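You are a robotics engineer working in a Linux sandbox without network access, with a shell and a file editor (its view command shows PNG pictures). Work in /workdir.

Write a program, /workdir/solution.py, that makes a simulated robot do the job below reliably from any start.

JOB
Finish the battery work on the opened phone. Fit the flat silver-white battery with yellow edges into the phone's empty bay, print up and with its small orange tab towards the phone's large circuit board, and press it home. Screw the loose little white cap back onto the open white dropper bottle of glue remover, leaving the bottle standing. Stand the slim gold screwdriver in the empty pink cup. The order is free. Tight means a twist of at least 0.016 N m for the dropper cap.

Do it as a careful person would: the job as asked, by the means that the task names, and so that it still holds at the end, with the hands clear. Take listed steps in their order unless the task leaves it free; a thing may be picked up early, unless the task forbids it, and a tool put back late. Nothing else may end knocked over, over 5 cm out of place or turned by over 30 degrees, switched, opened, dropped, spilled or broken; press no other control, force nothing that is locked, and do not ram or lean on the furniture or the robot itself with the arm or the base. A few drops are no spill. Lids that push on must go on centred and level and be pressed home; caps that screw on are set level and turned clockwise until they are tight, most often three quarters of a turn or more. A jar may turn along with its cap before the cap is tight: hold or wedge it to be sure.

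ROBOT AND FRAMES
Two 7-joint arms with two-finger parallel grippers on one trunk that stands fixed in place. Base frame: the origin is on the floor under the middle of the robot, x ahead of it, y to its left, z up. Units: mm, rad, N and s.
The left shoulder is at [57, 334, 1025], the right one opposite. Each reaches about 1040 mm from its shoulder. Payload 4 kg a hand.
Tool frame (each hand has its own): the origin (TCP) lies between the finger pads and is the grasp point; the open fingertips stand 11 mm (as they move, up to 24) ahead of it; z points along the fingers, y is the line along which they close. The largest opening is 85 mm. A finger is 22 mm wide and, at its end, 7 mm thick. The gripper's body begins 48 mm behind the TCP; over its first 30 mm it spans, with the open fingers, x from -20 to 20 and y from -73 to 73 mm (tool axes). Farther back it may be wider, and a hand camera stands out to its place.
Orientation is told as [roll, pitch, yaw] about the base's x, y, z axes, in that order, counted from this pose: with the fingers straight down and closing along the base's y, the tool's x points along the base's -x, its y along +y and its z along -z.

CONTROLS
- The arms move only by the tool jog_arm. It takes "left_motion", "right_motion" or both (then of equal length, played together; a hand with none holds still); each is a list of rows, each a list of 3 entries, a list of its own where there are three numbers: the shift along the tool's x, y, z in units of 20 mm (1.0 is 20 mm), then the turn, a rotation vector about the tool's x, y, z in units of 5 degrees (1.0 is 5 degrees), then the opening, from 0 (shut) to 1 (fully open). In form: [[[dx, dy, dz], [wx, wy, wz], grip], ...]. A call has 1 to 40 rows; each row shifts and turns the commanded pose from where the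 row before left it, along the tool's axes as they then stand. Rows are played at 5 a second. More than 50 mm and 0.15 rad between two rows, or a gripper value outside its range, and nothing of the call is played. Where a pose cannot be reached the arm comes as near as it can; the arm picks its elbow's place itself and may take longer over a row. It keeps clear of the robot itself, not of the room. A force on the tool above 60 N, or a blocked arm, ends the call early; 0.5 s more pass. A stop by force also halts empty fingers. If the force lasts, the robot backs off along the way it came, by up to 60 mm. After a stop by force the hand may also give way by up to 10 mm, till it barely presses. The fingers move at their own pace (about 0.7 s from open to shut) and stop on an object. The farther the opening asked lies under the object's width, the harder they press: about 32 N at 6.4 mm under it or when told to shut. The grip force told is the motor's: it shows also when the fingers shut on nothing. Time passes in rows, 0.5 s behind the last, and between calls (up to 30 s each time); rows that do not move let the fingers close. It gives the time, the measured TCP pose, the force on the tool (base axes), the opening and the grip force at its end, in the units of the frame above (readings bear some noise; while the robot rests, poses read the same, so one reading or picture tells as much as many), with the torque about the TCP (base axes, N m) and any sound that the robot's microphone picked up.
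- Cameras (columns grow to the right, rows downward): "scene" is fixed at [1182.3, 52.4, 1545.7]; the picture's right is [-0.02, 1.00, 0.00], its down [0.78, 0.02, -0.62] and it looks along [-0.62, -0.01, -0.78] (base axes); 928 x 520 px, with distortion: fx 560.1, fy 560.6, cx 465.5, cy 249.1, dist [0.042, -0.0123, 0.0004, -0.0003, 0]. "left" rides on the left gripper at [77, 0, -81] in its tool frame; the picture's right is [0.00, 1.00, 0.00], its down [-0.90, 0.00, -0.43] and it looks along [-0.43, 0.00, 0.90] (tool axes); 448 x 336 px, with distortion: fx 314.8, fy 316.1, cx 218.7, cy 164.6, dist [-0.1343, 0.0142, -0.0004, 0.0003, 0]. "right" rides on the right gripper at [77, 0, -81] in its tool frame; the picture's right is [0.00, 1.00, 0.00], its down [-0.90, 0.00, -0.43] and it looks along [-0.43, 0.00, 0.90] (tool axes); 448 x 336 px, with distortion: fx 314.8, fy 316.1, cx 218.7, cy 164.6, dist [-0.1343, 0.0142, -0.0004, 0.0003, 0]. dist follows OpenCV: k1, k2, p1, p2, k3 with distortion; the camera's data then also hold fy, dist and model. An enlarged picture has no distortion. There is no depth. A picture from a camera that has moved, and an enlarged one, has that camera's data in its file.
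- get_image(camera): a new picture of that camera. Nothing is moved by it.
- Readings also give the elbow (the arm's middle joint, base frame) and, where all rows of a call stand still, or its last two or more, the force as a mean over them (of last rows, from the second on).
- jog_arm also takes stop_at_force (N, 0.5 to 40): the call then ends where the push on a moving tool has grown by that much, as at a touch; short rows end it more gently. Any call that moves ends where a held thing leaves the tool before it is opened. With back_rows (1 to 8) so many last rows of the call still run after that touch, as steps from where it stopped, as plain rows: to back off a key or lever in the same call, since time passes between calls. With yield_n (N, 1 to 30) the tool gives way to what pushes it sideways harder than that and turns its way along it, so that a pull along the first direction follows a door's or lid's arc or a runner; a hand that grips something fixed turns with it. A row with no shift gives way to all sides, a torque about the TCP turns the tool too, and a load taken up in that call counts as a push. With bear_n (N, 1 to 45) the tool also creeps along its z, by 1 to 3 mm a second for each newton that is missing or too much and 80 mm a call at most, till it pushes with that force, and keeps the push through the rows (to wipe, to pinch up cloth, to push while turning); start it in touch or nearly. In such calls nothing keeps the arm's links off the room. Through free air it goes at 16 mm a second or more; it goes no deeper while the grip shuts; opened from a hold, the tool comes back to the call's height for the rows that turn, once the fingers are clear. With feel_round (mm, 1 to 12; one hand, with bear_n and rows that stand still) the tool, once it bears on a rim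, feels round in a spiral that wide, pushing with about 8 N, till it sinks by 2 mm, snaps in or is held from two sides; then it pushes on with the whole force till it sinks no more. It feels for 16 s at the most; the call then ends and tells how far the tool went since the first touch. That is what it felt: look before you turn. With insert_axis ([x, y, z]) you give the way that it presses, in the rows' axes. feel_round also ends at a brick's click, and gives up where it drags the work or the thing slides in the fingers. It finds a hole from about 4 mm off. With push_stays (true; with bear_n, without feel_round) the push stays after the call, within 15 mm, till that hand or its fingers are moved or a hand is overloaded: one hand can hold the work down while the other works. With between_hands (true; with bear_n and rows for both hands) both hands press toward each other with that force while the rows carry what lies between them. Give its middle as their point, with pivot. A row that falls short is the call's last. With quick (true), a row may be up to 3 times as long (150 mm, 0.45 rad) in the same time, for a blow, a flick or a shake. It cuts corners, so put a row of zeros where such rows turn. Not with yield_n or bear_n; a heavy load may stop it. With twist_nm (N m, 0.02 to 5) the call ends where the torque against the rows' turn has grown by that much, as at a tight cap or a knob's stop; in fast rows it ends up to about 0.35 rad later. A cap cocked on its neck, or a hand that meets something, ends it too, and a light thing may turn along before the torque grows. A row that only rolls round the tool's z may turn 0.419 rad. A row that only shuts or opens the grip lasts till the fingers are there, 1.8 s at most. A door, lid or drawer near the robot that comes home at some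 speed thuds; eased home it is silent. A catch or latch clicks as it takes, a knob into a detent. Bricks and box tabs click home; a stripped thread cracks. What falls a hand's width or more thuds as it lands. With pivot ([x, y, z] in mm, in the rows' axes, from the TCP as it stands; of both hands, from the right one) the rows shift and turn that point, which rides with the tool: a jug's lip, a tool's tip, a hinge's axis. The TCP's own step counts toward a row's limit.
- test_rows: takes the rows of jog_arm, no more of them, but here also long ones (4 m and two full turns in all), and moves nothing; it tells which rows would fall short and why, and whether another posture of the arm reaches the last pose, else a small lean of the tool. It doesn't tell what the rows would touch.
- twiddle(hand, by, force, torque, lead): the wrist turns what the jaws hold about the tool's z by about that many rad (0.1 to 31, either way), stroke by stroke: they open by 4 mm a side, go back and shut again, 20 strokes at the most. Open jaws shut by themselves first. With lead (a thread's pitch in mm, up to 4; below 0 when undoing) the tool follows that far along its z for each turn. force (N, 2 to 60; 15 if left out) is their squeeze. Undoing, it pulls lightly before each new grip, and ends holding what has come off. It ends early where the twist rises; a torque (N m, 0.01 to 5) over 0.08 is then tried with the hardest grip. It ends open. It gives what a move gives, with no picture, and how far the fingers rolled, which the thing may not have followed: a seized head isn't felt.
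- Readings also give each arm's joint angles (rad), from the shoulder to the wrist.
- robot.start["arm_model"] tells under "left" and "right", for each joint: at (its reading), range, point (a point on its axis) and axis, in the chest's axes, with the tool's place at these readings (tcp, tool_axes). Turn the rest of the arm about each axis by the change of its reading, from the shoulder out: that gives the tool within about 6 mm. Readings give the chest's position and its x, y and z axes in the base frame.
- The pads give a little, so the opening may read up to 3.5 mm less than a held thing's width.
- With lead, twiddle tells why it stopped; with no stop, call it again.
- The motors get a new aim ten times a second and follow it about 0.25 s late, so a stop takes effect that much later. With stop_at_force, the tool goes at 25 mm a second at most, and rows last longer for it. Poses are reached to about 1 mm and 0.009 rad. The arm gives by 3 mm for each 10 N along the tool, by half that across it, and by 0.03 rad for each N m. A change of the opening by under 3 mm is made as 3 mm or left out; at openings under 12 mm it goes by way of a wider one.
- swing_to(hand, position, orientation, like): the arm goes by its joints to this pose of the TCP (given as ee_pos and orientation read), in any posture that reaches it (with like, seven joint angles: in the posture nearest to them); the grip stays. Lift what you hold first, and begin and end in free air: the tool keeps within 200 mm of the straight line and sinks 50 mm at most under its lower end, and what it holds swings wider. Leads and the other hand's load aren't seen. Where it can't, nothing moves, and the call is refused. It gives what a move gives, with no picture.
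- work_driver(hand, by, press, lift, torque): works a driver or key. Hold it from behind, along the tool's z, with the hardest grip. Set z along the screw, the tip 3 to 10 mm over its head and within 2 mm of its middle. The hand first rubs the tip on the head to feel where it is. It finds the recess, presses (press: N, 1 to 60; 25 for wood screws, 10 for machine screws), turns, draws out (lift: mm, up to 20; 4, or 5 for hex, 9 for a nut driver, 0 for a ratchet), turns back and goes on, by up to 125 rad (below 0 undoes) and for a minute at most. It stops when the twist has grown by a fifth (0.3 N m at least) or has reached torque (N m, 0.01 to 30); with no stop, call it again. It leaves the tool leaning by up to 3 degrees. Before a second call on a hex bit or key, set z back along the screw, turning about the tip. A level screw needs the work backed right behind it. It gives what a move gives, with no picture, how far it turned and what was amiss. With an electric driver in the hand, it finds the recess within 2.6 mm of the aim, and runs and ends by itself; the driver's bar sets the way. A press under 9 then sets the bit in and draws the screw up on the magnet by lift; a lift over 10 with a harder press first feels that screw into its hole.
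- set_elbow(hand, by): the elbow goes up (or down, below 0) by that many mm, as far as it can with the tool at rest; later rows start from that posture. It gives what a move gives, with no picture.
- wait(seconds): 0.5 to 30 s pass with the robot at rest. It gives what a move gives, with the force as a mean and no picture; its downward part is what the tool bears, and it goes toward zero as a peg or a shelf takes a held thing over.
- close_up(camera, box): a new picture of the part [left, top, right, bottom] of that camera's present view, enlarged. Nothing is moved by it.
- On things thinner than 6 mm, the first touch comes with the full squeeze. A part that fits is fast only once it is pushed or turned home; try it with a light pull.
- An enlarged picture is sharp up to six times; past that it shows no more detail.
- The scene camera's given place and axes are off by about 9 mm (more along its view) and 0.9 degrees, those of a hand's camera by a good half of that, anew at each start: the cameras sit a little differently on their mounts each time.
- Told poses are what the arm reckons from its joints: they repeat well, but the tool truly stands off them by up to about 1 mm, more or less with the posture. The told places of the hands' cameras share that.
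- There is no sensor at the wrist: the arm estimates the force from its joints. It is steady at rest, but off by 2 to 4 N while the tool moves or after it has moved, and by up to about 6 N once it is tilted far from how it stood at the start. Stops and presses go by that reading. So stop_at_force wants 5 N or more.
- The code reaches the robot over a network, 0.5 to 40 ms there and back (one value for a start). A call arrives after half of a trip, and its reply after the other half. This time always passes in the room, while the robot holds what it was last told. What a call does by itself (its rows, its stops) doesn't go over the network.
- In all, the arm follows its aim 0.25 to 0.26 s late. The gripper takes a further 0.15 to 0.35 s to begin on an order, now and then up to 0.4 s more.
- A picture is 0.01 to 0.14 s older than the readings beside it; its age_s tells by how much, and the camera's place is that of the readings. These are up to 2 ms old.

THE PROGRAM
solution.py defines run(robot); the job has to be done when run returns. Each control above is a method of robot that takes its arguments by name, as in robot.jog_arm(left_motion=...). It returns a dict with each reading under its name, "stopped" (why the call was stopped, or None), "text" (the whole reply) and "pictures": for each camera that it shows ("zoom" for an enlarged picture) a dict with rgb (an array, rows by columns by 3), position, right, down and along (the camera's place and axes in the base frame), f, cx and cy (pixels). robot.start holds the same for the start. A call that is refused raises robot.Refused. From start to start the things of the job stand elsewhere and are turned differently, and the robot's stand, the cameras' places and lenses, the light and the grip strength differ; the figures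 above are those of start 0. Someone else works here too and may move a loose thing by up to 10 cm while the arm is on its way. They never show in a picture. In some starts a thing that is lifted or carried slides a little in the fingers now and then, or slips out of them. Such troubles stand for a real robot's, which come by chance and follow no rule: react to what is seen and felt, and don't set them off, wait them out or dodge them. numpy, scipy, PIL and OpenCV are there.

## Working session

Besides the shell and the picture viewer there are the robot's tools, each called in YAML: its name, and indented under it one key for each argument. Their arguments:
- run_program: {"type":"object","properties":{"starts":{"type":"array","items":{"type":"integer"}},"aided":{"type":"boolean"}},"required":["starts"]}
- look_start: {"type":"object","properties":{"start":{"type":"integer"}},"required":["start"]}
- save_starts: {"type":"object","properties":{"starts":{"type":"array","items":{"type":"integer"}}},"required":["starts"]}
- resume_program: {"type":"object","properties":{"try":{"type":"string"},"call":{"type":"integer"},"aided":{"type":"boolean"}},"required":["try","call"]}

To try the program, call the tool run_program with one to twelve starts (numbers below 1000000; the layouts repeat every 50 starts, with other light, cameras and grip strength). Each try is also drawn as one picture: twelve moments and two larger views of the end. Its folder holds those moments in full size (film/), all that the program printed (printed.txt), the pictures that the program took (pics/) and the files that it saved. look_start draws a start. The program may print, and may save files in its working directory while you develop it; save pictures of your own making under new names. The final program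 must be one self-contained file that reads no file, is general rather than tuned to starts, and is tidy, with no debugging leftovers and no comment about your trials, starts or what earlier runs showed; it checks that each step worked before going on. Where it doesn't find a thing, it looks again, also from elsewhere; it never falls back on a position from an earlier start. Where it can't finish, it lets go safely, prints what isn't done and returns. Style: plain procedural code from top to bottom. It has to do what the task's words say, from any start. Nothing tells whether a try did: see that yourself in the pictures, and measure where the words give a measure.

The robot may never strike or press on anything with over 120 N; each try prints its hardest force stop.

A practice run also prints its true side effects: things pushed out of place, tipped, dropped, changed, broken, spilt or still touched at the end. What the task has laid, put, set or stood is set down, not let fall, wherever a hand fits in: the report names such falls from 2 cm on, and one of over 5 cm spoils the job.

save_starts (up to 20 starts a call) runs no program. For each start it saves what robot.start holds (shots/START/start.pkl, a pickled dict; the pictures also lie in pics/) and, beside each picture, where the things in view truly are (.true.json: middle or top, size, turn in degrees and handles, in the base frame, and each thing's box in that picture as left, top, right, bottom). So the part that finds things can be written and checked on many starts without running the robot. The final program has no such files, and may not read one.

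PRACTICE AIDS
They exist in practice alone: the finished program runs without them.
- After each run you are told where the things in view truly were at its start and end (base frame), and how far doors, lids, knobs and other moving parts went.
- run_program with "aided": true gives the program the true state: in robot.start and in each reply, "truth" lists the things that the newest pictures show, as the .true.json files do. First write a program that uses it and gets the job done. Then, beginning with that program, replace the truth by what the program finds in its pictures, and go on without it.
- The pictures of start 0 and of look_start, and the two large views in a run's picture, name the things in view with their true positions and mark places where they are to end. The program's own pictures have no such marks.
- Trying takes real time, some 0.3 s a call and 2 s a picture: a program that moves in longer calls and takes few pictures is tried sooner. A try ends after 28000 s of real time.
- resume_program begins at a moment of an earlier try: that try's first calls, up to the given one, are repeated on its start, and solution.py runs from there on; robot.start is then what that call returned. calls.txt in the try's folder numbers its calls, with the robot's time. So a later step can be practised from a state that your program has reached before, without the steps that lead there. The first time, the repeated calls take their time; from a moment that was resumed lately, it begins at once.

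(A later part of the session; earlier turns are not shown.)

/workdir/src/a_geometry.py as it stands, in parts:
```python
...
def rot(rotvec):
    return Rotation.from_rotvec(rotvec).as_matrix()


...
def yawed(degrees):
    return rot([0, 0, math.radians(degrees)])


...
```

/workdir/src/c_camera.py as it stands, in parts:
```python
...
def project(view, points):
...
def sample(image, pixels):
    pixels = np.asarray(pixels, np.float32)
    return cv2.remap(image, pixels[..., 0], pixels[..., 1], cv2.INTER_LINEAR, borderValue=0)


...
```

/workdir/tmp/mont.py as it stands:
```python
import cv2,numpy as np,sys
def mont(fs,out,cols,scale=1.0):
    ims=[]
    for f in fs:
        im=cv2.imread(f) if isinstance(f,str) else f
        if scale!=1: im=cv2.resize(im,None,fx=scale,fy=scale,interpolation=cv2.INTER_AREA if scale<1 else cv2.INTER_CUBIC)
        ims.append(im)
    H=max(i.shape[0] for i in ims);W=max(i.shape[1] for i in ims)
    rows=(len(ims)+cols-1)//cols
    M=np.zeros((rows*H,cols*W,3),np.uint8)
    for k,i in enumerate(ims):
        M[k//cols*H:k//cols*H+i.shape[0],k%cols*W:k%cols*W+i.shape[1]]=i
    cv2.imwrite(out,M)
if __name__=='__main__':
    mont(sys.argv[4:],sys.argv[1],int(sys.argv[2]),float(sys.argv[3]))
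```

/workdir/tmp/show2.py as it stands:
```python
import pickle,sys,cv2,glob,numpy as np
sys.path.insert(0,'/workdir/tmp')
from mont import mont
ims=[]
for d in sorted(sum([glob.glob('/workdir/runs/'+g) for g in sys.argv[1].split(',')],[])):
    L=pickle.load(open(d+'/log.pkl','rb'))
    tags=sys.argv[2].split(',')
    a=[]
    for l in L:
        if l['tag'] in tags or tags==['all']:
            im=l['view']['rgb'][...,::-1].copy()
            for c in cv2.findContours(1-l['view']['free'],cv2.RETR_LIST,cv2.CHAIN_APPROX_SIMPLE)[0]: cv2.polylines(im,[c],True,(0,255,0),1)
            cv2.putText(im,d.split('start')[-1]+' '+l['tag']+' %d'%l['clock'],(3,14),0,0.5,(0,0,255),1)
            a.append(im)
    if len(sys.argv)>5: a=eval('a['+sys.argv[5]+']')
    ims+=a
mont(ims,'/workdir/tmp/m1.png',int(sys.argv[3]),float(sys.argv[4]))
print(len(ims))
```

View /workdir/tmp/m1.png

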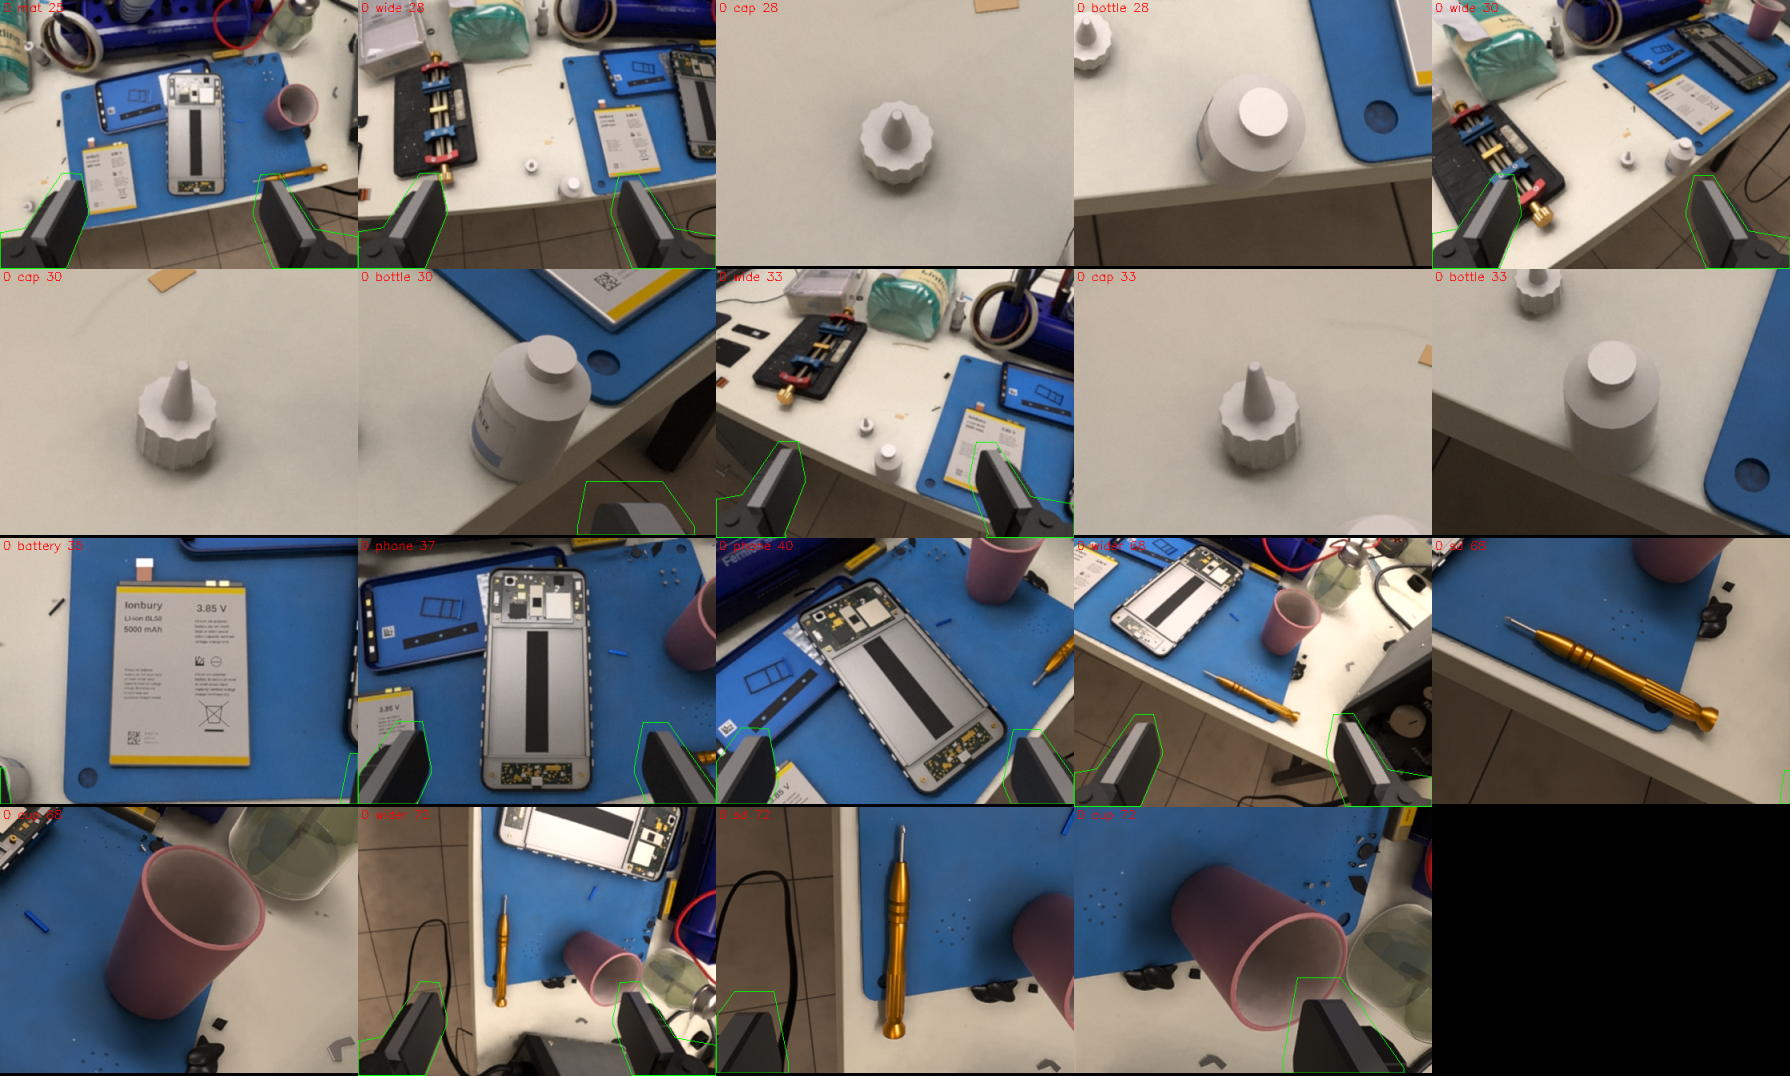

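run_program:
  starts: [3,5,6,13,16,24,35,37]
  aided: true

```text
start 3: the program ran to its end; ended at 75 s after 55 calls; force stops 0; side effects: none; picture: runs/019_start3/film.png
truly, at the start (base frame, mm): opened phone middle [901.0, -87.0, 772.0], turned -99.0 degrees; glue remover bottle middle [909.0, 174.0, 779.0], turned 43.0 degrees; precision screwdriver middle [825.0, -203.0, 767.0], turned 0.0 degrees; cup top [875.0, -210.0, 767.0], turned -90.0 degrees; warm preset key middle [820.0, -374.0, 868.0], slid to -0.0 (shut 0.0, open 2.0); temperature up key middle [833.0, -345.0, 868.0], slid to -0.0 (shut 0.0, open 2.0); temperature down key middle [843.0, -323.0, 868.0], slid to -0.0 (shut 0.0, open 2.0); air flow dial middle [833.0, -332.0, 834.0], turned to 120.0 degrees (shut 0.0, open 240.0); station power switch middle [818.0, -373.0, 829.0], turned to 12.0 degrees (shut -12.0, open 12.0); hot air handpiece middle [830.0, -439.0, 854.0], turned -108.0 degrees
truly, at the end (base frame, mm): opened phone middle [901.0, -87.0, 772.0], turned -99.0 degrees; glue remover bottle middle [909.0, 174.0, 779.0], turned 43.0 degrees; precision screwdriver middle [825.0, -203.0, 767.0], turned 0.0 degrees; cup top [875.0, -210.0, 767.0], turned -90.0 degrees; pen cup middle [875.0, -210.0, 793.0], turned -90.0 degrees; charging port board middle [832.0, -76.0, 768.0], turned -99.0 degrees; volume key middle [908.0, -150.0, 764.0], turned -90.0 degrees; glue wad middle [881.0, -244.0, 763.0], turned -91.0 degrees; repair mat middle [901.0, -74.0, 761.0], turned -88.0 degrees; main board middle [956.0, -96.0, 776.0], turned -99.0 degrees; phone screw middle [960.0, -200.0, 765.0], turned -90.0 degrees; phone screw middle [960.0, -210.0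, 765.0], turned -90.0 degrees; glue scrap middle [956.0, -228.0, 763.0], turned -90.0 degrees; phone screw middle [970.0, -200.0, 765.0], turned -90.0 degrees; phone screw middle [970.0, -210.0, 765.0], turned -90.0 degrees; phone screw middle [985.0, -178.0, 764.0], turned -5.0 degrees
truly, parts that move: warm preset key slides from 0 (shut) to 2 (open) mm: -0 at the start, -0 to -0 on the way, -0 at the end; temperature up key slides from 0 (shut) to 2 (open) mm: -0 at the start, -0 to -0 on the way, -0 at the end; temperature down key slides from 0 (shut) to 2 (open) mm: -0 at the start, -0 to -0 on the way, -0 at the end; air flow dial turns from 0 (shut) to 240 (open) degrees: 120 at the start, 120 to 120 on the way, 120 at the end; station power switch turns from -12 (shut) to 12 (open) degrees: 12 at the start, 12 to 12 on the way, 12 at the end; near clamp screw turns from -3240 (shut) to 3240 (open) degrees: -0 at the start, -0 to -0 on the way, -0 at the end; near holder jaw slides from -18 (shut) to 18 (open) mm: 0 at the start, 0 to 0 on the way, 0 at the end; far holder jaw slides from -18 (shut) to 18 (open) mm: 0 at the start, 0 to 0 on the way, 0 at the end

start 5: the program ran to its end; ended at 75 s after 55 calls; force stops 0; side effects: none; picture: runs/019_start5/film.png
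truly, at the start (base frame, mm): opened phone middle [851.0, 13.0, 772.0], turned -99.0 degrees; glue remover bottle middle [894.0, 240.0, 779.0], turned -173.0 degrees; precision screwdriver middle [775.0, -103.0, 767.0], turned 0.0 degrees; cup top [825.0, -110.0, 767.0], turned -90.0 degrees; dropper cap middle [790.0, 250.0, 770.0], turned -90.0 degrees; near clamp screw middle [786.0, 343.0, 772.0], turned to -0.0 degrees (shut -3240.0, open 3240.0); phone battery middle [817.0, 135.0, 765.0], turned -90.0 degrees; tape scrap middle [819.0, 227.0, 760.0], turned -90.0 degrees; warm preset key middle [770.0, -274.0, 868.0], slid to -0.0 (shut 0.0, open 2.0); temperature up key middle [783.0, -245.0, 868.0], slid to -0.0 (shut 0.0, open 2.0); temperature down key middle [793.0, -223.0, 868.0], slid to -0.0 (shut 0.0, open 2.0); charging port board middle [782.0, 24.0, 768.0], turned -99.0 degrees; air flow dial middle [783.0, -232.0, 834.0], turned to 120.0 degrees (shut 0.0, open 240.0); near holder jaw middle [834.0, 349.0, 776.0], slid to 0.0 (shut -18.0, open 18.0); station power switch middle [768.0, -273.0, 829.0], turned to 12.0 degrees (shut -12.0, open 12.0); hot air handpiece middle [780.0, -339.0, 854.0], turned -108.0 degrees
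truly, at the end (base frame, mm): opened phone middle [851.0, 13.0, 772.0], turned -99.0 degrees; glue remover bottle middle [894.0, 240.0, 779.0], turned -173.0 degrees; precision screwdriver middle [775.0, -103.0, 767.0], turned 0.0 degrees; cup top [825.0, -110.0, 767.0], turned -90.0 degrees; pen cup middle [825.0, -110.0, 793.0], turned -90.0 degrees; air flow dial middle [783.0, -232.0, 834.0], turned to 120.0 degrees (shut 0.0, open 240.0); glue wad middle [831.0, -144.0, 763.0], turned -91.0 degrees; charging port board middle [782.0, 24.0, 768.0], turned -99.0 degrees; volume key middle [858.0, -50.0, 764.0], turned -90.0 degrees; station power switch middle [768.0, -273.0, 829.0], turned to 12.0 degrees (shut -12.0, open 12.0); repair mat middle [851.0, 26.0, 761.0], turned -88.0 degrees; glue scrap middle [906.0, -128.0, 763.0], turned -90.0 degrees; phone screw middle [910.0, -100.0, 765.0], turned -90.0 degrees; phone screw middle [910.0, -110.0, 765.0], turned -90.0 degrees; phone screw middle [920.0, -100.0, 765.0], turned -90.0 degrees; steel bracket middle [878.0, -208.0, 760.0], turned -90.0 degrees
truly, parts that move: near clamp screw turns from -3240 (shut) to 3240 (open) degrees: -0 at the start, -0 to -0 on the way, -0 at the end; warm preset key slides from 0 (shut) to 2 (open) mm: -0 at the start, -0 to -0 on the way, -0 at the end; temperature up key slides from 0 (shut) to 2 (open) mm: -0 at the start, -0 to -0 on the way, -0 at the end; temperature down key slides from 0 (shut) to 2 (open) mm: -0 at the start, -0 to -0 on the way, -0 at the end; air flow dial turns from 0 (shut) to 240 (open) degrees: 120 at the start, 120 to 120 on the way, 120 at the end; near holder jaw slides from -18 (shut) to 18 (open) mm: 0 at the start, 0 to 0 on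 the way, 0 at the end; station power switch turns from -12 (shut) to 12 (open) degrees: 12 at the start, 12 to 12 on the way, 12 at the end; far holder jaw slides from -18 (shut) to 18 (open) mm: 0 at the start, 0 to 0 on the way, 0 at the end

start 6: the program ran to its end; ended at 73 s after 55 calls; force stops 0; side effects: none; picture: runs/019_start6/film.png
truly, at the start (base frame, mm): opened phone middle [801.0, -37.0, 772.0], turned -99.0 degrees; glue remover bottle middle [791.0, 182.0, 779.0], turned 77.0 degrees; precision screwdriver middle [725.0, -153.0, 767.0], turned 0.0 degrees; cup top [775.0, -160.0, 767.0], turned -90.0 degrees; warm preset key middle [720.0, -324.0, 868.0], slid to -0.0 (shut 0.0, open 2.0); temperature up key middle [733.0, -295.0, 868.0], slid to -0.0 (shut 0.0, open 2.0); temperature down key middle [743.0, -273.0, 868.0], slid to -0.0 (shut 0.0, open 2.0); hot air handpiece middle [730.0, -389.0, 854.0], turned -108.0 degrees; station power switch middle [718.0, -323.0, 829.0], turned to 12.0 degrees (shut -12.0, open 12.0); air flow dial middle [733.0, -282.0, 834.0], turned to 120.0 degrees (shut 0.0, open 240.0); hot air station middle [788.0, -351.0, 843.0], turned -114.0 degrees; pen cup middle [775.0, -160.0, 793.0], turned -90.0 degrees; earthing lead middle [694.0, -350.0, 701.0]; glue wad middle [781.0, -194.0, 763.0], turned -91.0 degrees; charging port board middle [732.0, -26.0, 768.0], turned -99.0 degrees; steel bracket middle [828.0, -258.0, 760.0], turned -90.0 degrees
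truly, at the end (base frame, mm): opened phone middle [801.0, -37.0, 772.0], turned -99.0 degrees; glue remover bottle middle [791.0, 182.0, 779.0], turned 77.0 degrees; precision screwdriver middle [725.0, -153.0, 767.0], turned 0.0 degrees; cup top [775.0, -160.0, 767.0], turned -90.0 degrees; pen cup middle [775.0, -160.0, 793.0], turned -90.0 degrees; glue wad middle [781.0, -194.0, 763.0], turned -91.0 degrees; charging port board middle [732.0, -26.0, 768.0], turned -99.0 degrees; volume key middle [808.0, -100.0, 764.0], turned -90.0 degrees; repair mat middle [801.0, -24.0, 761.0], turned -88.0 degrees; phone screw middle [860.0, -150.0, 765.0], turned -90.0 degrees; glue scrap middle [856.0, -178.0, 763.0], turned -90.0 degrees; phone screw middle [860.0, -160.0, 765.0], turned -90.0 degrees; phone screw middle [870.0, -150.0, 765.0], turned -90.0 degrees; phone screw middle [870.0, -160.0, 765.0], turned -90.0 degrees; main board middle [856.0, -46.0, 776.0], turned -99.0 degrees; steel bracket middle [828.0, -258.0, 760.0], turned -90.0 degrees
truly, parts that move: warm preset key slides from 0 (shut) to 2 (open) mm: -0 at the start, -0 to -0 on the way, -0 at the end; temperature up key slides from 0 (shut) to 2 (open) mm: -0 at the start, -0 to -0 on the way, -0 at the end; temperature down key slides from 0 (shut) to 2 (open) mm: -0 at the start, -0 to -0 on the way, -0 at the end; station power switch turns from -12 (shut) to 12 (open) degrees: 12 at the start, 12 to 12 on the way, 12 at the end; air flow dial turns from 0 (shut) to 240 (open) degrees: 120 at the start, 120 to 120 on the way, 120 at the end; near clamp screw turns from -3240 (shut) to 3240 (open) degrees: -0 at the start, -0 to -0 on the way, -0 at the end; near holder jaw slides from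 -18 (shut) to 18 (open) mm: 0 at the start, 0 to 0 on the way, 0 at the end; far holder jaw slides from -18 (shut) to 18 (open) mm: 0 at the start, 0 to 0 on the way, 0 at the end

start 13: the program ran to its end; ended at 73 s after 55 calls; force stops 0; side effects: none; picture: runs/019_start13/film.png
truly, at the start (base frame, mm): opened phone middle [801.0, -37.0, 772.0], turned -99.0 degrees; glue remover bottle middle [762.0, 157.0, 779.0], turned -104.0 degrees; precision screwdriver middle [725.0, -153.0, 767.0], turned 0.0 degrees; cup top [775.0, -160.0, 767.0], turned -90.0 degrees; dropper cap middle [740.0, 200.0, 770.0], turned -90.0 degrees; phone battery middle [767.0, 85.0, 765.0], turned -90.0 degrees; near clamp screw middle [736.0, 293.0, 772.0], turned to -0.0 degrees (shut -3240.0, open 3240.0); tape scrap middle [769.0, 177.0, 760.0], turned -90.0 degrees; charging port board middle [732.0, -26.0, 768.0], turned -99.0 degrees; near holder jaw middle [784.0, 299.0, 776.0], slid to 0.0 (shut -18.0, open 18.0); warm preset key middle [720.0, -324.0, 868.0], slid to -0.0 (shut 0.0, open 2.0); temperature up key middle [733.0, -295.0, 868.0], slid to -0.0 (shut 0.0, open 2.0); temperature down key middle [743.0, -273.0, 868.0], slid to -0.0 (shut 0.0, open 2.0); air flow dial middle [733.0, -282.0, 834.0], turned to 120.0 degrees (shut 0.0, open 240.0); foam scrap middle [847.0, 148.0, 761.0], turned -90.0 degrees; station power switch middle [718.0, -323.0, 829.0], turned to 12.0 degrees (shut -12.0, open 12.0)
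truly, at the end (base frame, mm): opened phone middle [801.0, -37.0, 772.0], turned -99.0 degrees; glue remover bottle middle [762.0, 157.0, 779.0], turned -104.0 degrees; precision screwdriver middle [725.0, -153.0, 767.0], turned 0.0 degrees; cup top [775.0, -160.0, 767.0], turned -90.0 degrees; pen cup middle [775.0, -160.0, 793.0], turned -90.0 degrees; charging port board middle [732.0, -26.0, 768.0], turned -99.0 degrees; volume key middle [808.0, -100.0, 764.0], turned -90.0 degrees; glue wad middle [781.0, -194.0, 763.0], turned -91.0 degrees; repair mat middle [801.0, -24.0, 761.0], turned -88.0 degrees; temperature down key middle [743.0, -273.0, 868.0], slid to -0.0 (shut 0.0, open 2.0); air flow dial middle [733.0, -282.0, 834.0], turned to 120.0 degrees (shut 0.0, open 240.0); main board middle [856.0, -46.0, 776.0], turned -99.0 degrees; temperature up key middle [733.0, -295.0, 868.0], slid to -0.0 (shut 0.0, open 2.0); phone screw middle [860.0, -150.0, 765.0], turned -90.0 degrees; phone screw middle [860.0, -160.0, 765.0], turned -90.0 degrees; glue scrap middle [856.0, -178.0, 763.0], turned -90.0 degrees
truly, parts that move: near clamp screw turns from -3240 (shut) to 3240 (open) degrees: -0 at the start, -0 to -0 on the way, -0 at the end; near holder jaw slides from -18 (shut) to 18 (open) mm: 0 at the start, 0 to 0 on the way, 0 at the end; warm preset key slides from 0 (shut) to 2 (open) mm: -0 at the start, -0 to -0 on the way, -0 at the end; temperature up key slides from 0 (shut) to 2 (open) mm: -0 at the start, -0 to -0 on the way, -0 at the end; temperature down key slides from 0 (shut) to 2 (open) mm: -0 at the start, -0 to -0 on the way, -0 at the end; air flow dial turns from 0 (shut) to 240 (open) degrees: 120 at the start, 120 to 120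 on the way, 120 at the end; station power switch turns from -12 (shut) to 12 (open) degrees: 12 at the start, 12 to 12 on the way, 12 at the end; far holder jaw slides from -18 (shut) to 18 (open) mm: 0 at the start, 0 to 0 on the way, 0 at the end

start 16: the program ran to its end; ended at 73 s after 55 calls; force stops 0; side effects: none; picture: runs/019_start16/film.png
truly, at the start (base frame, mm): opened phone middle [801.0, -87.0, 772.0], turned -99.0 degrees; glue remover bottle middle [722.0, 185.0, 779.0], turned 3.0 degrees; precision screwdriver middle [725.0, -203.0, 767.0], turned 0.0 degrees; cup top [811.0, -202.0, 767.0], turned -14.0 degrees; dropper cap middle [740.0, 150.0, 770.0], turned -90.0 degrees; near clamp screw middle [736.0, 243.0, 772.0], turned to -0.0 degrees (shut -3240.0, open 3240.0); phone battery middle [767.0, 35.0, 765.0], turned -90.0 degrees; near holder jaw middle [784.0, 250.0, 776.0], slid to 0.0 (shut -18.0, open 18.0); charging port board middle [732.0, -76.0, 768.0], turned -99.0 degrees; ribbon cable middle [725.0, 390.0, 761.0], turned 0.0 degrees; board holder middle [817.0, 265.0, 770.0], turned -83.0 degrees; foam scrap middle [847.0, 98.0, 761.0], turned -90.0 degrees; temperature down key middle [743.0, -323.0, 868.0], slid to -0.0 (shut 0.0, open 2.0); temperature up key middle [733.0, -344.0, 868.0], slid to -0.0 (shut 0.0, open 2.0); far holder jaw middle [853.0, 258.0, 776.0], slid to 0.0 (shut -18.0, open 18.0); board cover middle [770.0, 390.0, 761.0], turned -90.0 degrees
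truly, at the end (base frame, mm): opened phone middle [801.0, -87.0, 772.0], turned -99.0 degrees; glue remover bottle middle [722.0, 185.0, 779.0], turned 3.0 degrees; precision screwdriver middle [725.0, -203.0, 767.0], turned 0.0 degrees; cup top [811.0, -202.0, 767.0], turned -14.0 degrees; charging port board middle [732.0, -76.0, 768.0], turned -99.0 degrees; pen cup middle [811.0, -202.0, 793.0], turned -14.0 degrees; volume key middle [808.0, -150.0, 764.0], turned -90.0 degrees; glue wad middle [781.0, -243.0, 763.0], turned -91.0 degrees; repair mat middle [801.0, -74.0, 761.0], turned -88.0 degrees; rubber scrap middle [806.0, -246.0, 761.0], turned -90.0 degrees; main board middle [856.0, -96.0, 776.0], turned -99.0 degrees; phone screw middle [860.0, -200.0, 765.0], turned -90.0 degrees; glue scrap middle [856.0, -228.0, 763.0], turned -90.0 degrees; phone screw middle [870.0, -200.0, 765.0], turned -90.0 degrees; phone screw middle [885.0, -178.0, 764.0], turned -5.0 degrees; phone screw middle [885.0, -191.0, 764.0], turned -95.0 degrees
truly, parts that move: near clamp screw turns from -3240 (shut) to 3240 (open) degrees: -0 at the start, -0 to -0 on the way, -0 at the end; near holder jaw slides from -18 (shut) to 18 (open) mm: 0 at the start, 0 to 0 on the way, 0 at the end; temperature down key slides from 0 (shut) to 2 (open) mm: -0 at the start, -0 to -0 on the way, -0 at the end; temperature up key slides from 0 (shut) to 2 (open) mm: -0 at the start, -0 to -0 on the way, -0 at the end; far holder jaw slides from -18 (shut) to 18 (open) mm: 0 at the start, 0 to 0 on the way, 0 at the end; far clamp screw turns from -3240 (shut) to 3240 (open) degrees: 0 at the start, 0 to 0 on the way, 0 at the end; air flow dial turns from 0 (shut) to 240 (open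) degrees: 120 at the start, 120 to 120 on the way, 120 at the end

start 24: the program ran to its end; ended at 75 s after 55 calls; force stops 0; side effects: none; picture: runs/019_start24/film.png
truly, at the start (base frame, mm): opened phone middle [851.0, -37.0, 772.0], turned -99.0 degrees; glue remover bottle middle [779.0, 165.0, 779.0], turned -165.0 degrees; precision screwdriver middle [775.0, -153.0, 767.0], turned 0.0 degrees; cup top [825.0, -160.0, 767.0], turned -90.0 degrees; warm preset key middle [770.0, -324.0, 868.0], slid to -0.0 (shut 0.0, open 2.0); temperature up key middle [783.0, -295.0, 868.0], slid to -0.0 (shut 0.0, open 2.0); temperature down key middle [793.0, -273.0, 868.0], slid to -0.0 (shut 0.0, open 2.0); station power switch middle [768.0, -323.0, 829.0], turned to 12.0 degrees (shut -12.0, open 12.0); air flow dial middle [783.0, -282.0, 834.0], turned to 120.0 degrees (shut 0.0, open 240.0); hot air handpiece middle [780.0, -389.0, 854.0], turned -108.0 degrees; pen cup middle [825.0, -160.0, 793.0], turned -90.0 degrees; near clamp screw middle [786.0, 293.0, 772.0], turned to -0.0 degrees (shut -3240.0, open 3240.0); earthing lead middle [744.0, -350.0, 701.0]; dropper cap middle [790.0, 200.0, 770.0], turned -90.0 degrees; hot air station middle [838.0, -351.0, 843.0], turned -114.0 degrees; glue wad middle [831.0, -194.0, 763.0], turned -91.0 degrees
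truly, at the end (base frame, mm): opened phone middle [851.0, -37.0, 772.0], turned -99.0 degrees; glue remover bottle middle [779.0, 165.0, 779.0], turned -165.0 degrees; precision screwdriver middle [775.0, -153.0, 767.0], turned 0.0 degrees; cup top [825.0, -160.0, 767.0], turned -90.0 degrees; pen cup middle [825.0, -160.0, 793.0], turned -90.0 degrees; charging port board middle [782.0, -26.0, 768.0], turned -99.0 degrees; volume key middle [858.0, -100.0, 764.0], turned -90.0 degrees; glue wad middle [831.0, -194.0, 763.0], turned -91.0 degrees; temperature down key middle [793.0, -273.0, 868.0], slid to -0.0 (shut 0.0, open 2.0); repair mat middle [851.0, -24.0, 761.0], turned -88.0 degrees; air flow dial middle [783.0, -282.0, 834.0], turned to 120.0 degrees (shut 0.0, open 240.0); temperature up key middle [783.0, -295.0, 868.0], slid to -0.0 (shut 0.0, open 2.0); main board middle [906.0, -46.0, 776.0], turned -99.0 degrees; phone screw middle [910.0, -150.0, 765.0], turned -90.0 degrees; phone screw middle [910.0, -160.0, 765.0], turned -90.0 degrees; glue scrap middle [906.0, -178.0, 763.0], turned -90.0 degrees
truly, parts that move: warm preset key slides from 0 (shut) to 2 (open) mm: -0 at the start, -0 to -0 on the way, -0 at the end; temperature up key slides from 0 (shut) to 2 (open) mm: -0 at the start, -0 to -0 on the way, -0 at the end; temperature down key slides from 0 (shut) to 2 (open) mm: -0 at the start, -0 to -0 on the way, -0 at the end; station power switch turns from -12 (shut) to 12 (open) degrees: 12 at the start, 12 to 12 on the way, 12 at the end; air flow dial turns from 0 (shut) to 240 (open) degrees: 120 at the start, 120 to 120 on the way, 120 at the end; near clamp screw turns from -3240 (shut) to 3240 (open) degrees: -0 at the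 start, -0 to -0 on the way, -0 at the end; near holder jaw slides from -18 (shut) to 18 (open) mm: 0 at the start, 0 to 0 on the way, 0 at the end; far holder jaw slides from -18 (shut) to 18 (open) mm: 0 at the start, 0 to 0 on the way, 0 at the end

start 35: the program ran to its end; ended at 74 s after 55 calls; force stops 0; side effects: none; picture: runs/019_start35/film.png
truly, at the start (base frame, mm): opened phone middle [851.0, -87.0, 772.0], turned -99.0 degrees; glue remover bottle middle [762.0, 204.0, 779.0], turned 120.0 degrees; precision screwdriver middle [775.0, -203.0, 767.0], turned 0.0 degrees; cup top [852.0, -207.0, 767.0], turned 10.0 degrees; warm preset key middle [770.0, -374.0, 868.0], slid to -0.0 (shut 0.0, open 2.0); temperature up key middle [783.0, -345.0, 868.0], slid to -0.0 (shut 0.0, open 2.0); temperature down key middle [793.0, -323.0, 868.0], slid to -0.0 (shut 0.0, open 2.0); air flow dial middle [783.0, -332.0, 834.0], turned to 120.0 degrees (shut 0.0, open 240.0); near clamp screw middle [786.0, 243.0, 772.0], turned to -0.0 degrees (shut -3240.0, open 3240.0); dropper cap middle [790.0, 150.0, 770.0], turned -90.0 degrees; station power switch middle [768.0, -373.0, 829.0], turned to 12.0 degrees (shut -12.0, open 12.0); hot air handpiece middle [780.0, -439.0, 854.0], turned -108.0 degrees; near holder jaw middle [834.0, 249.0, 776.0], slid to 0.0 (shut -18.0, open 18.0); phone battery middle [817.0, 35.0, 765.0], turned -90.0 degrees; ribbon cable middle [775.0, 390.0, 761.0], turned 0.0 degrees; charging port board middle [782.0, -76.0, 768.0], turned -99.0 degrees
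truly, at the end (base frame, mm): opened phone middle [851.0, -87.0, 772.0], turned -99.0 degrees; glue remover bottle middle [762.0, 204.0, 779.0], turned 120.0 degrees; precision screwdriver middle [775.0, -203.0, 767.0], turned 0.0 degrees; cup top [852.0, -207.0, 767.0], turned 10.0 degrees; pen cup middle [852.0, -207.0, 793.0], turned 10.0 degrees; glue wad middle [831.0, -244.0, 763.0], turned -91.0 degrees; air flow dial middle [783.0, -332.0, 834.0], turned to 120.0 degrees (shut 0.0, open 240.0); volume key middle [858.0, -150.0, 764.0], turned -90.0 degrees; rubber scrap middle [856.0, -246.0, 761.0], turned -90.0 degrees; charging port board middle [782.0, -76.0, 768.0], turned -99.0 degrees; phone screw middle [910.0, -200.0, 765.0], turned -90.0 degrees; repair mat middle [851.0, -74.0, 761.0], turned -88.0 degrees; phone screw middle [920.0, -200.0, 765.0], turned -90.0 degrees; phone screw middle [920.0, -210.0, 765.0], turned -90.0 degrees; steel bracket middle [878.0, -308.0, 760.0], turned -90.0 degrees; main board middle [906.0, -96.0, 776.0], turned -99.0 degrees
truly, parts that move: warm preset key slides from 0 (shut) to 2 (open) mm: -0 at the start, -0 to -0 on the way, -0 at the end; temperature up key slides from 0 (shut) to 2 (open) mm: -0 at the start, -0 to -0 on the way, -0 at the end; temperature down key slides from 0 (shut) to 2 (open) mm: -0 at the start, -0 to -0 on the way, -0 at the end; air flow dial turns from 0 (shut) to 240 (open) degrees: 120 at the start, 120 to 120 on the way, 120 at the end; near clamp screw turns from -3240 (shut) to 3240 (open) degrees: -0 at the start, -0 to -0 on the way, -0 at the end; station power switch turns from -12 (shut) to 12 (open) degrees: 12 at the start, 12 to 12 on the way, 12 at the end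; near holder jaw slides from -18 (shut) to 18 (open) mm: 0 at the start, 0 to 0 on the way, 0 at the end; far holder jaw slides from -18 (shut) to 18 (open) mm: 0 at the start, 0 to 0 on the way, 0 at the end

start 37: the program ran to its end; ended at 75 s after 55 calls; force stops 0; side effects: none; picture: runs/019_start37/film.png
truly, at the start (base frame, mm): opened phone middle [851.0, -37.0, 772.0], turned -99.0 degrees; glue remover bottle middle [821.0, 197.0, 779.0], turned 93.0 degrees; precision screwdriver middle [775.0, -153.0, 767.0], turned 0.0 degrees; cup top [855.0, -150.0, 767.0], turned -144.0 degrees; station power switch middle [768.0, -323.0, 829.0], turned to 12.0 degrees (shut -12.0, open 12.0); hot air handpiece middle [780.0, -389.0, 854.0], turned -108.0 degrees; air flow dial middle [783.0, -282.0, 834.0], turned to 120.0 degrees (shut 0.0, open 240.0); dropper cap middle [790.0, 200.0, 770.0], turned -90.0 degrees; earthing lead middle [744.0, -350.0, 701.0]; near clamp screw middle [786.0, 293.0, 772.0], turned to -0.0 degrees (shut -3240.0, open 3240.0); hot air station middle [838.0, -351.0, 843.0], turned -114.0 degrees; glue wad middle [831.0, -194.0, 763.0], turned -91.0 degrees; phone battery middle [817.0, 85.0, 765.0], turned -90.0 degrees; pen cup middle [855.0, -150.0, 793.0], turned -144.0 degrees; charging port board middle [782.0, -26.0, 768.0], turned -99.0 degrees; near holder jaw middle [834.0, 299.0, 776.0], slid to 0.0 (shut -18.0, open 18.0)
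truly, at the end (base frame, mm): opened phone middle [851.0, -37.0, 772.0], turned -99.0 degrees; glue remover bottle middle [821.0, 197.0, 779.0], turned 93.0 degrees; precision screwdriver middle [775.0, -153.0, 767.0], turned 0.0 degrees; cup top [855.0, -150.0, 767.0], turned -144.0 degrees; pen cup middle [855.0, -150.0, 793.0], turned -144.0 degrees; charging port board middle [782.0, -26.0, 768.0], turned -99.0 degrees; volume key middle [858.0, -100.0, 764.0], turned -90.0 degrees; glue wad middle [831.0, -194.0, 763.0], turned -91.0 degrees; repair mat middle [851.0, -24.0, 761.0], turned -88.0 degrees; rubber scrap middle [856.0, -196.0, 761.0], turned -90.0 degrees; main board middle [906.0, -46.0, 776.0], turned -99.0 degrees; phone screw middle [910.0, -150.0, 765.0], turned -90.0 degrees; glue scrap middle [906.0, -178.0, 763.0], turned -90.0 degrees; phone screw middle [920.0, -150.0, 765.0], turned -90.0 degrees; phone screw middle [920.0, -160.0, 765.0], turned -90.0 degrees; phone screw middle [935.0, -128.0, 764.0], turned -5.0 degrees
truly, parts that move: station power switch turns from -12 (shut) to 12 (open) degrees: 12 at the start, 12 to 12 on the way, 12 at the end; air flow dial turns from 0 (shut) to 240 (open) degrees: 120 at the start, 120 to 120 on the way, 120 at the end; near clamp screw turns from -3240 (shut) to 3240 (open) degrees: -0 at the start, -0 to -0 on the way, -0 at the end; near holder jaw slides from -18 (shut) to 18 (open) mm: 0 at the start, 0 to 0 on the way, 0 at the end; far holder jaw slides from -18 (shut) to 18 (open) mm: 0 at the start, 0 to 0 on the way, 0 at the end; far clamp screw turns from -3240 (shut) to 3240 (open) degrees: 0 at the start, 0 to 0 on the way, 0 at the end
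```

```bash
cd /workdir; grep -h -E "False|Trace|TRUTH|stopped" runs/019_*/out.txt; python3 tmp/show2.py '018_*,019_*' wide,cap,bottle 6 0.7 '[0]if 0 else[a[0],a[7],a[8]]' 2>/dev/null || python3 - <<'EOF'
import pickle,glob,sys,cv2
sys.path.insert(0,'/workdir/tmp')
from mont import mont
ims=[]
for d in sorted(glob.glob('/workdir/runs/01[89]_*')):
    a=[l['view']['rgb'][...,::-1].copy() for l in pickle.load(open(d+'/log.pkl','rb')) if l['tag'] in('wide','cap','bottle')]
    ims+=[a[0],a[7],a[8]]
mont(ims,'/workdir/tmp/m1.png',6,0.7)
EOF
```

```text
(no output)
```

View /workdir/tmp/m1.png

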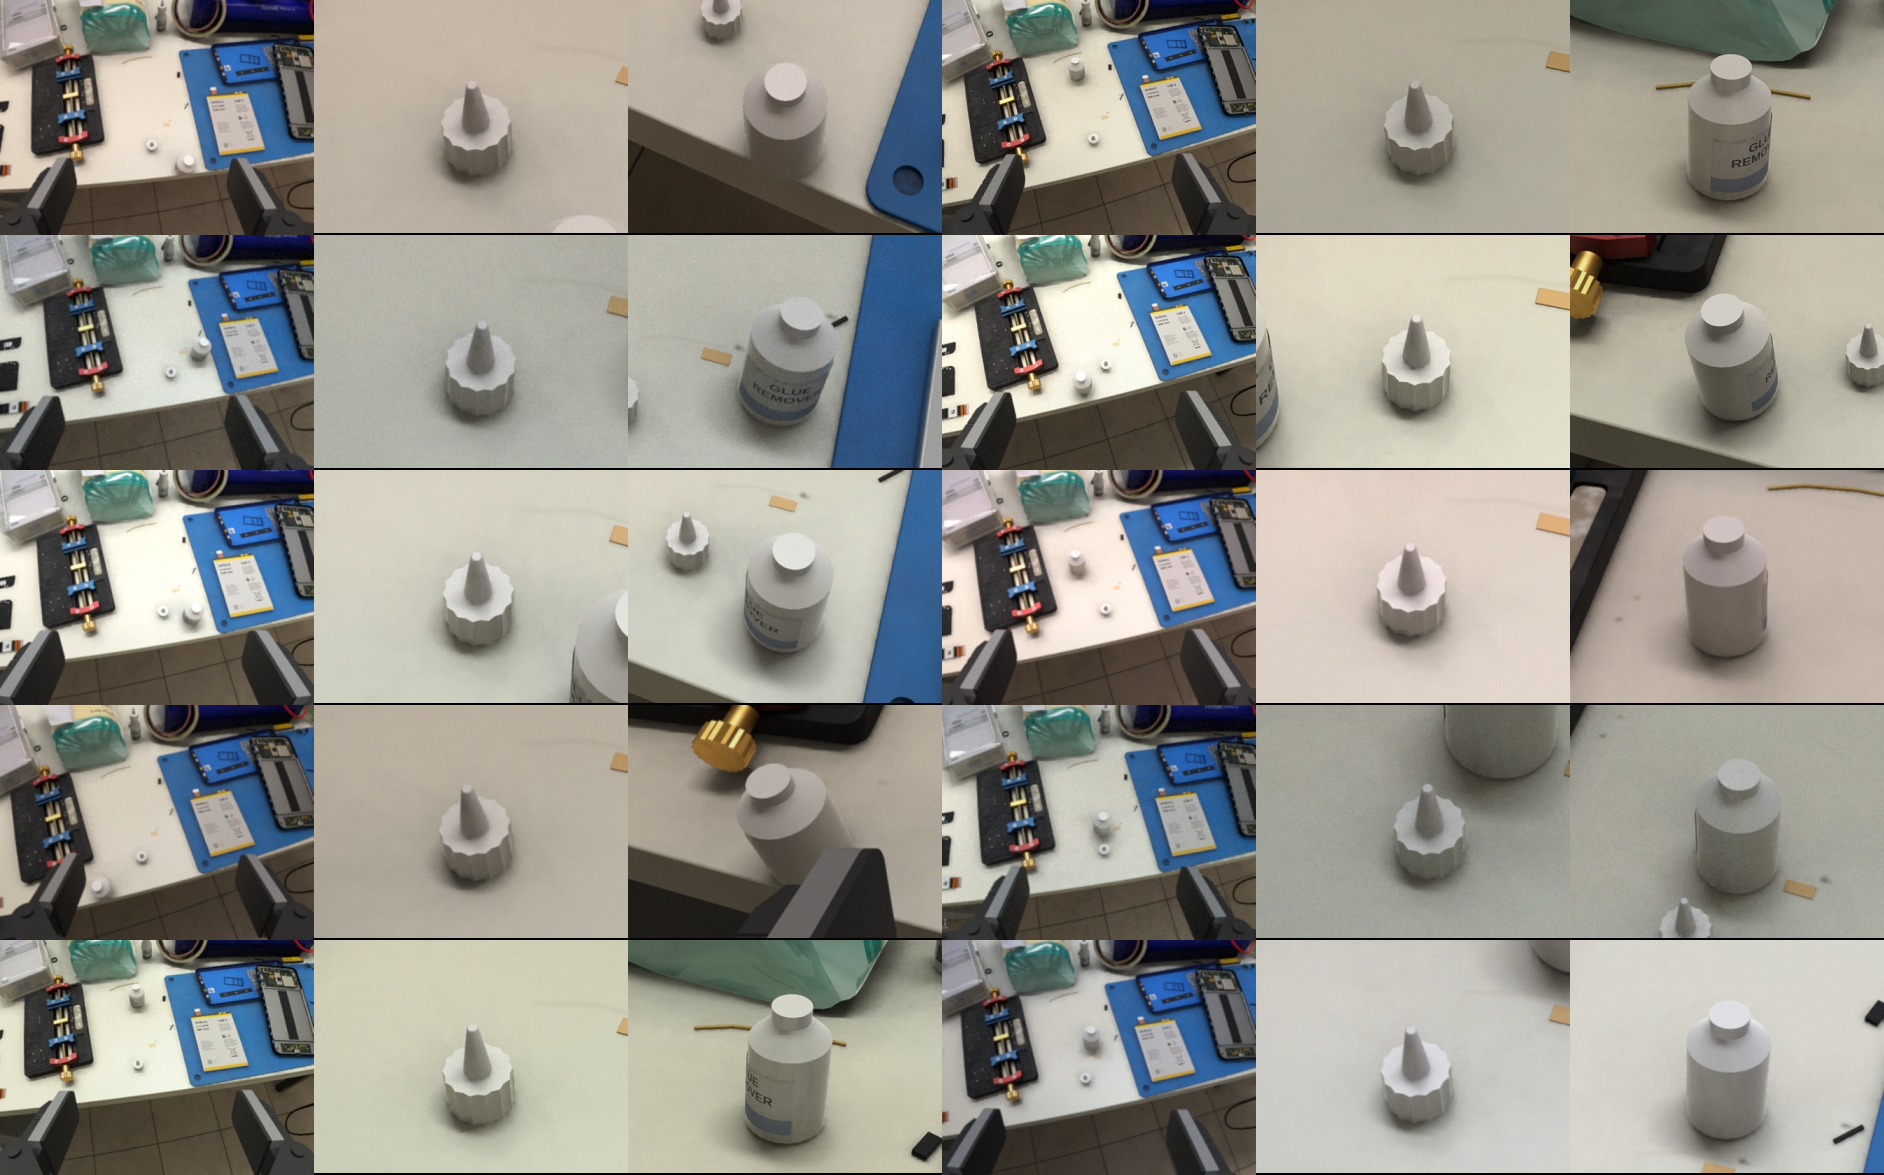

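```bash
cd /workdir; cat > /tmp/plan.py <<'EOF'
import pickle,sys
exec(''.join(open('/workdir/src/'+f).read() for f in ('a_geometry.py','b_hand.py','c_camera.py')))
L=pickle.load(open('runs/019_start5/log.pkl','rb')); o=L[0]['o']
def plan(l,p,R,hx,hy,res,tick=10):
    v=l['view']; xs=np.arange(-hx,hx,res); ys=np.arange(-hy,hy,res)
    P=p+xs[None,:,None]*R[:,0]-ys[:,None,None]*R[:,1]
    im=sample(v['rgb'],project(v,P))[...,::-1].copy()
    for x in range(-int(hx)//tick*tick,int(hx),tick):
        u=int((x+hx)/res); cv2.line(im,(u,0),(u,10),(0,0,255),1); cv2.putText(im,str(x),(u-10,22),0,0.35,(0,0,255),1)
    for y in range(-int(hy)//tick*tick,int(hy),tick):
        u=int((-y+hy)/res); cv2.line(im,(0,u),(10,u),(0,0,255),1); cv2.putText(im,str(y),(12,u+4),0,0.35,(0,0,255),1)
    return im
T=lambda t:[l for l in L if l['tag']==t]
a=plan(T('sd')[1],np.array([775,-153,767.])+o,yawed(90),60,10,0.08,5)
b=plan(T('phone')[0],np.array([838.4,-35.9,769])+o+[12,-2,0.7],yawed(-9)@rot([0,-0.063,0]),90,45,0.12)
cv2.imwrite('tmp/m1.png',np.vstack([a,b]))
EOF
python3 /tmp/plan.py
```

```text
(no output)
```

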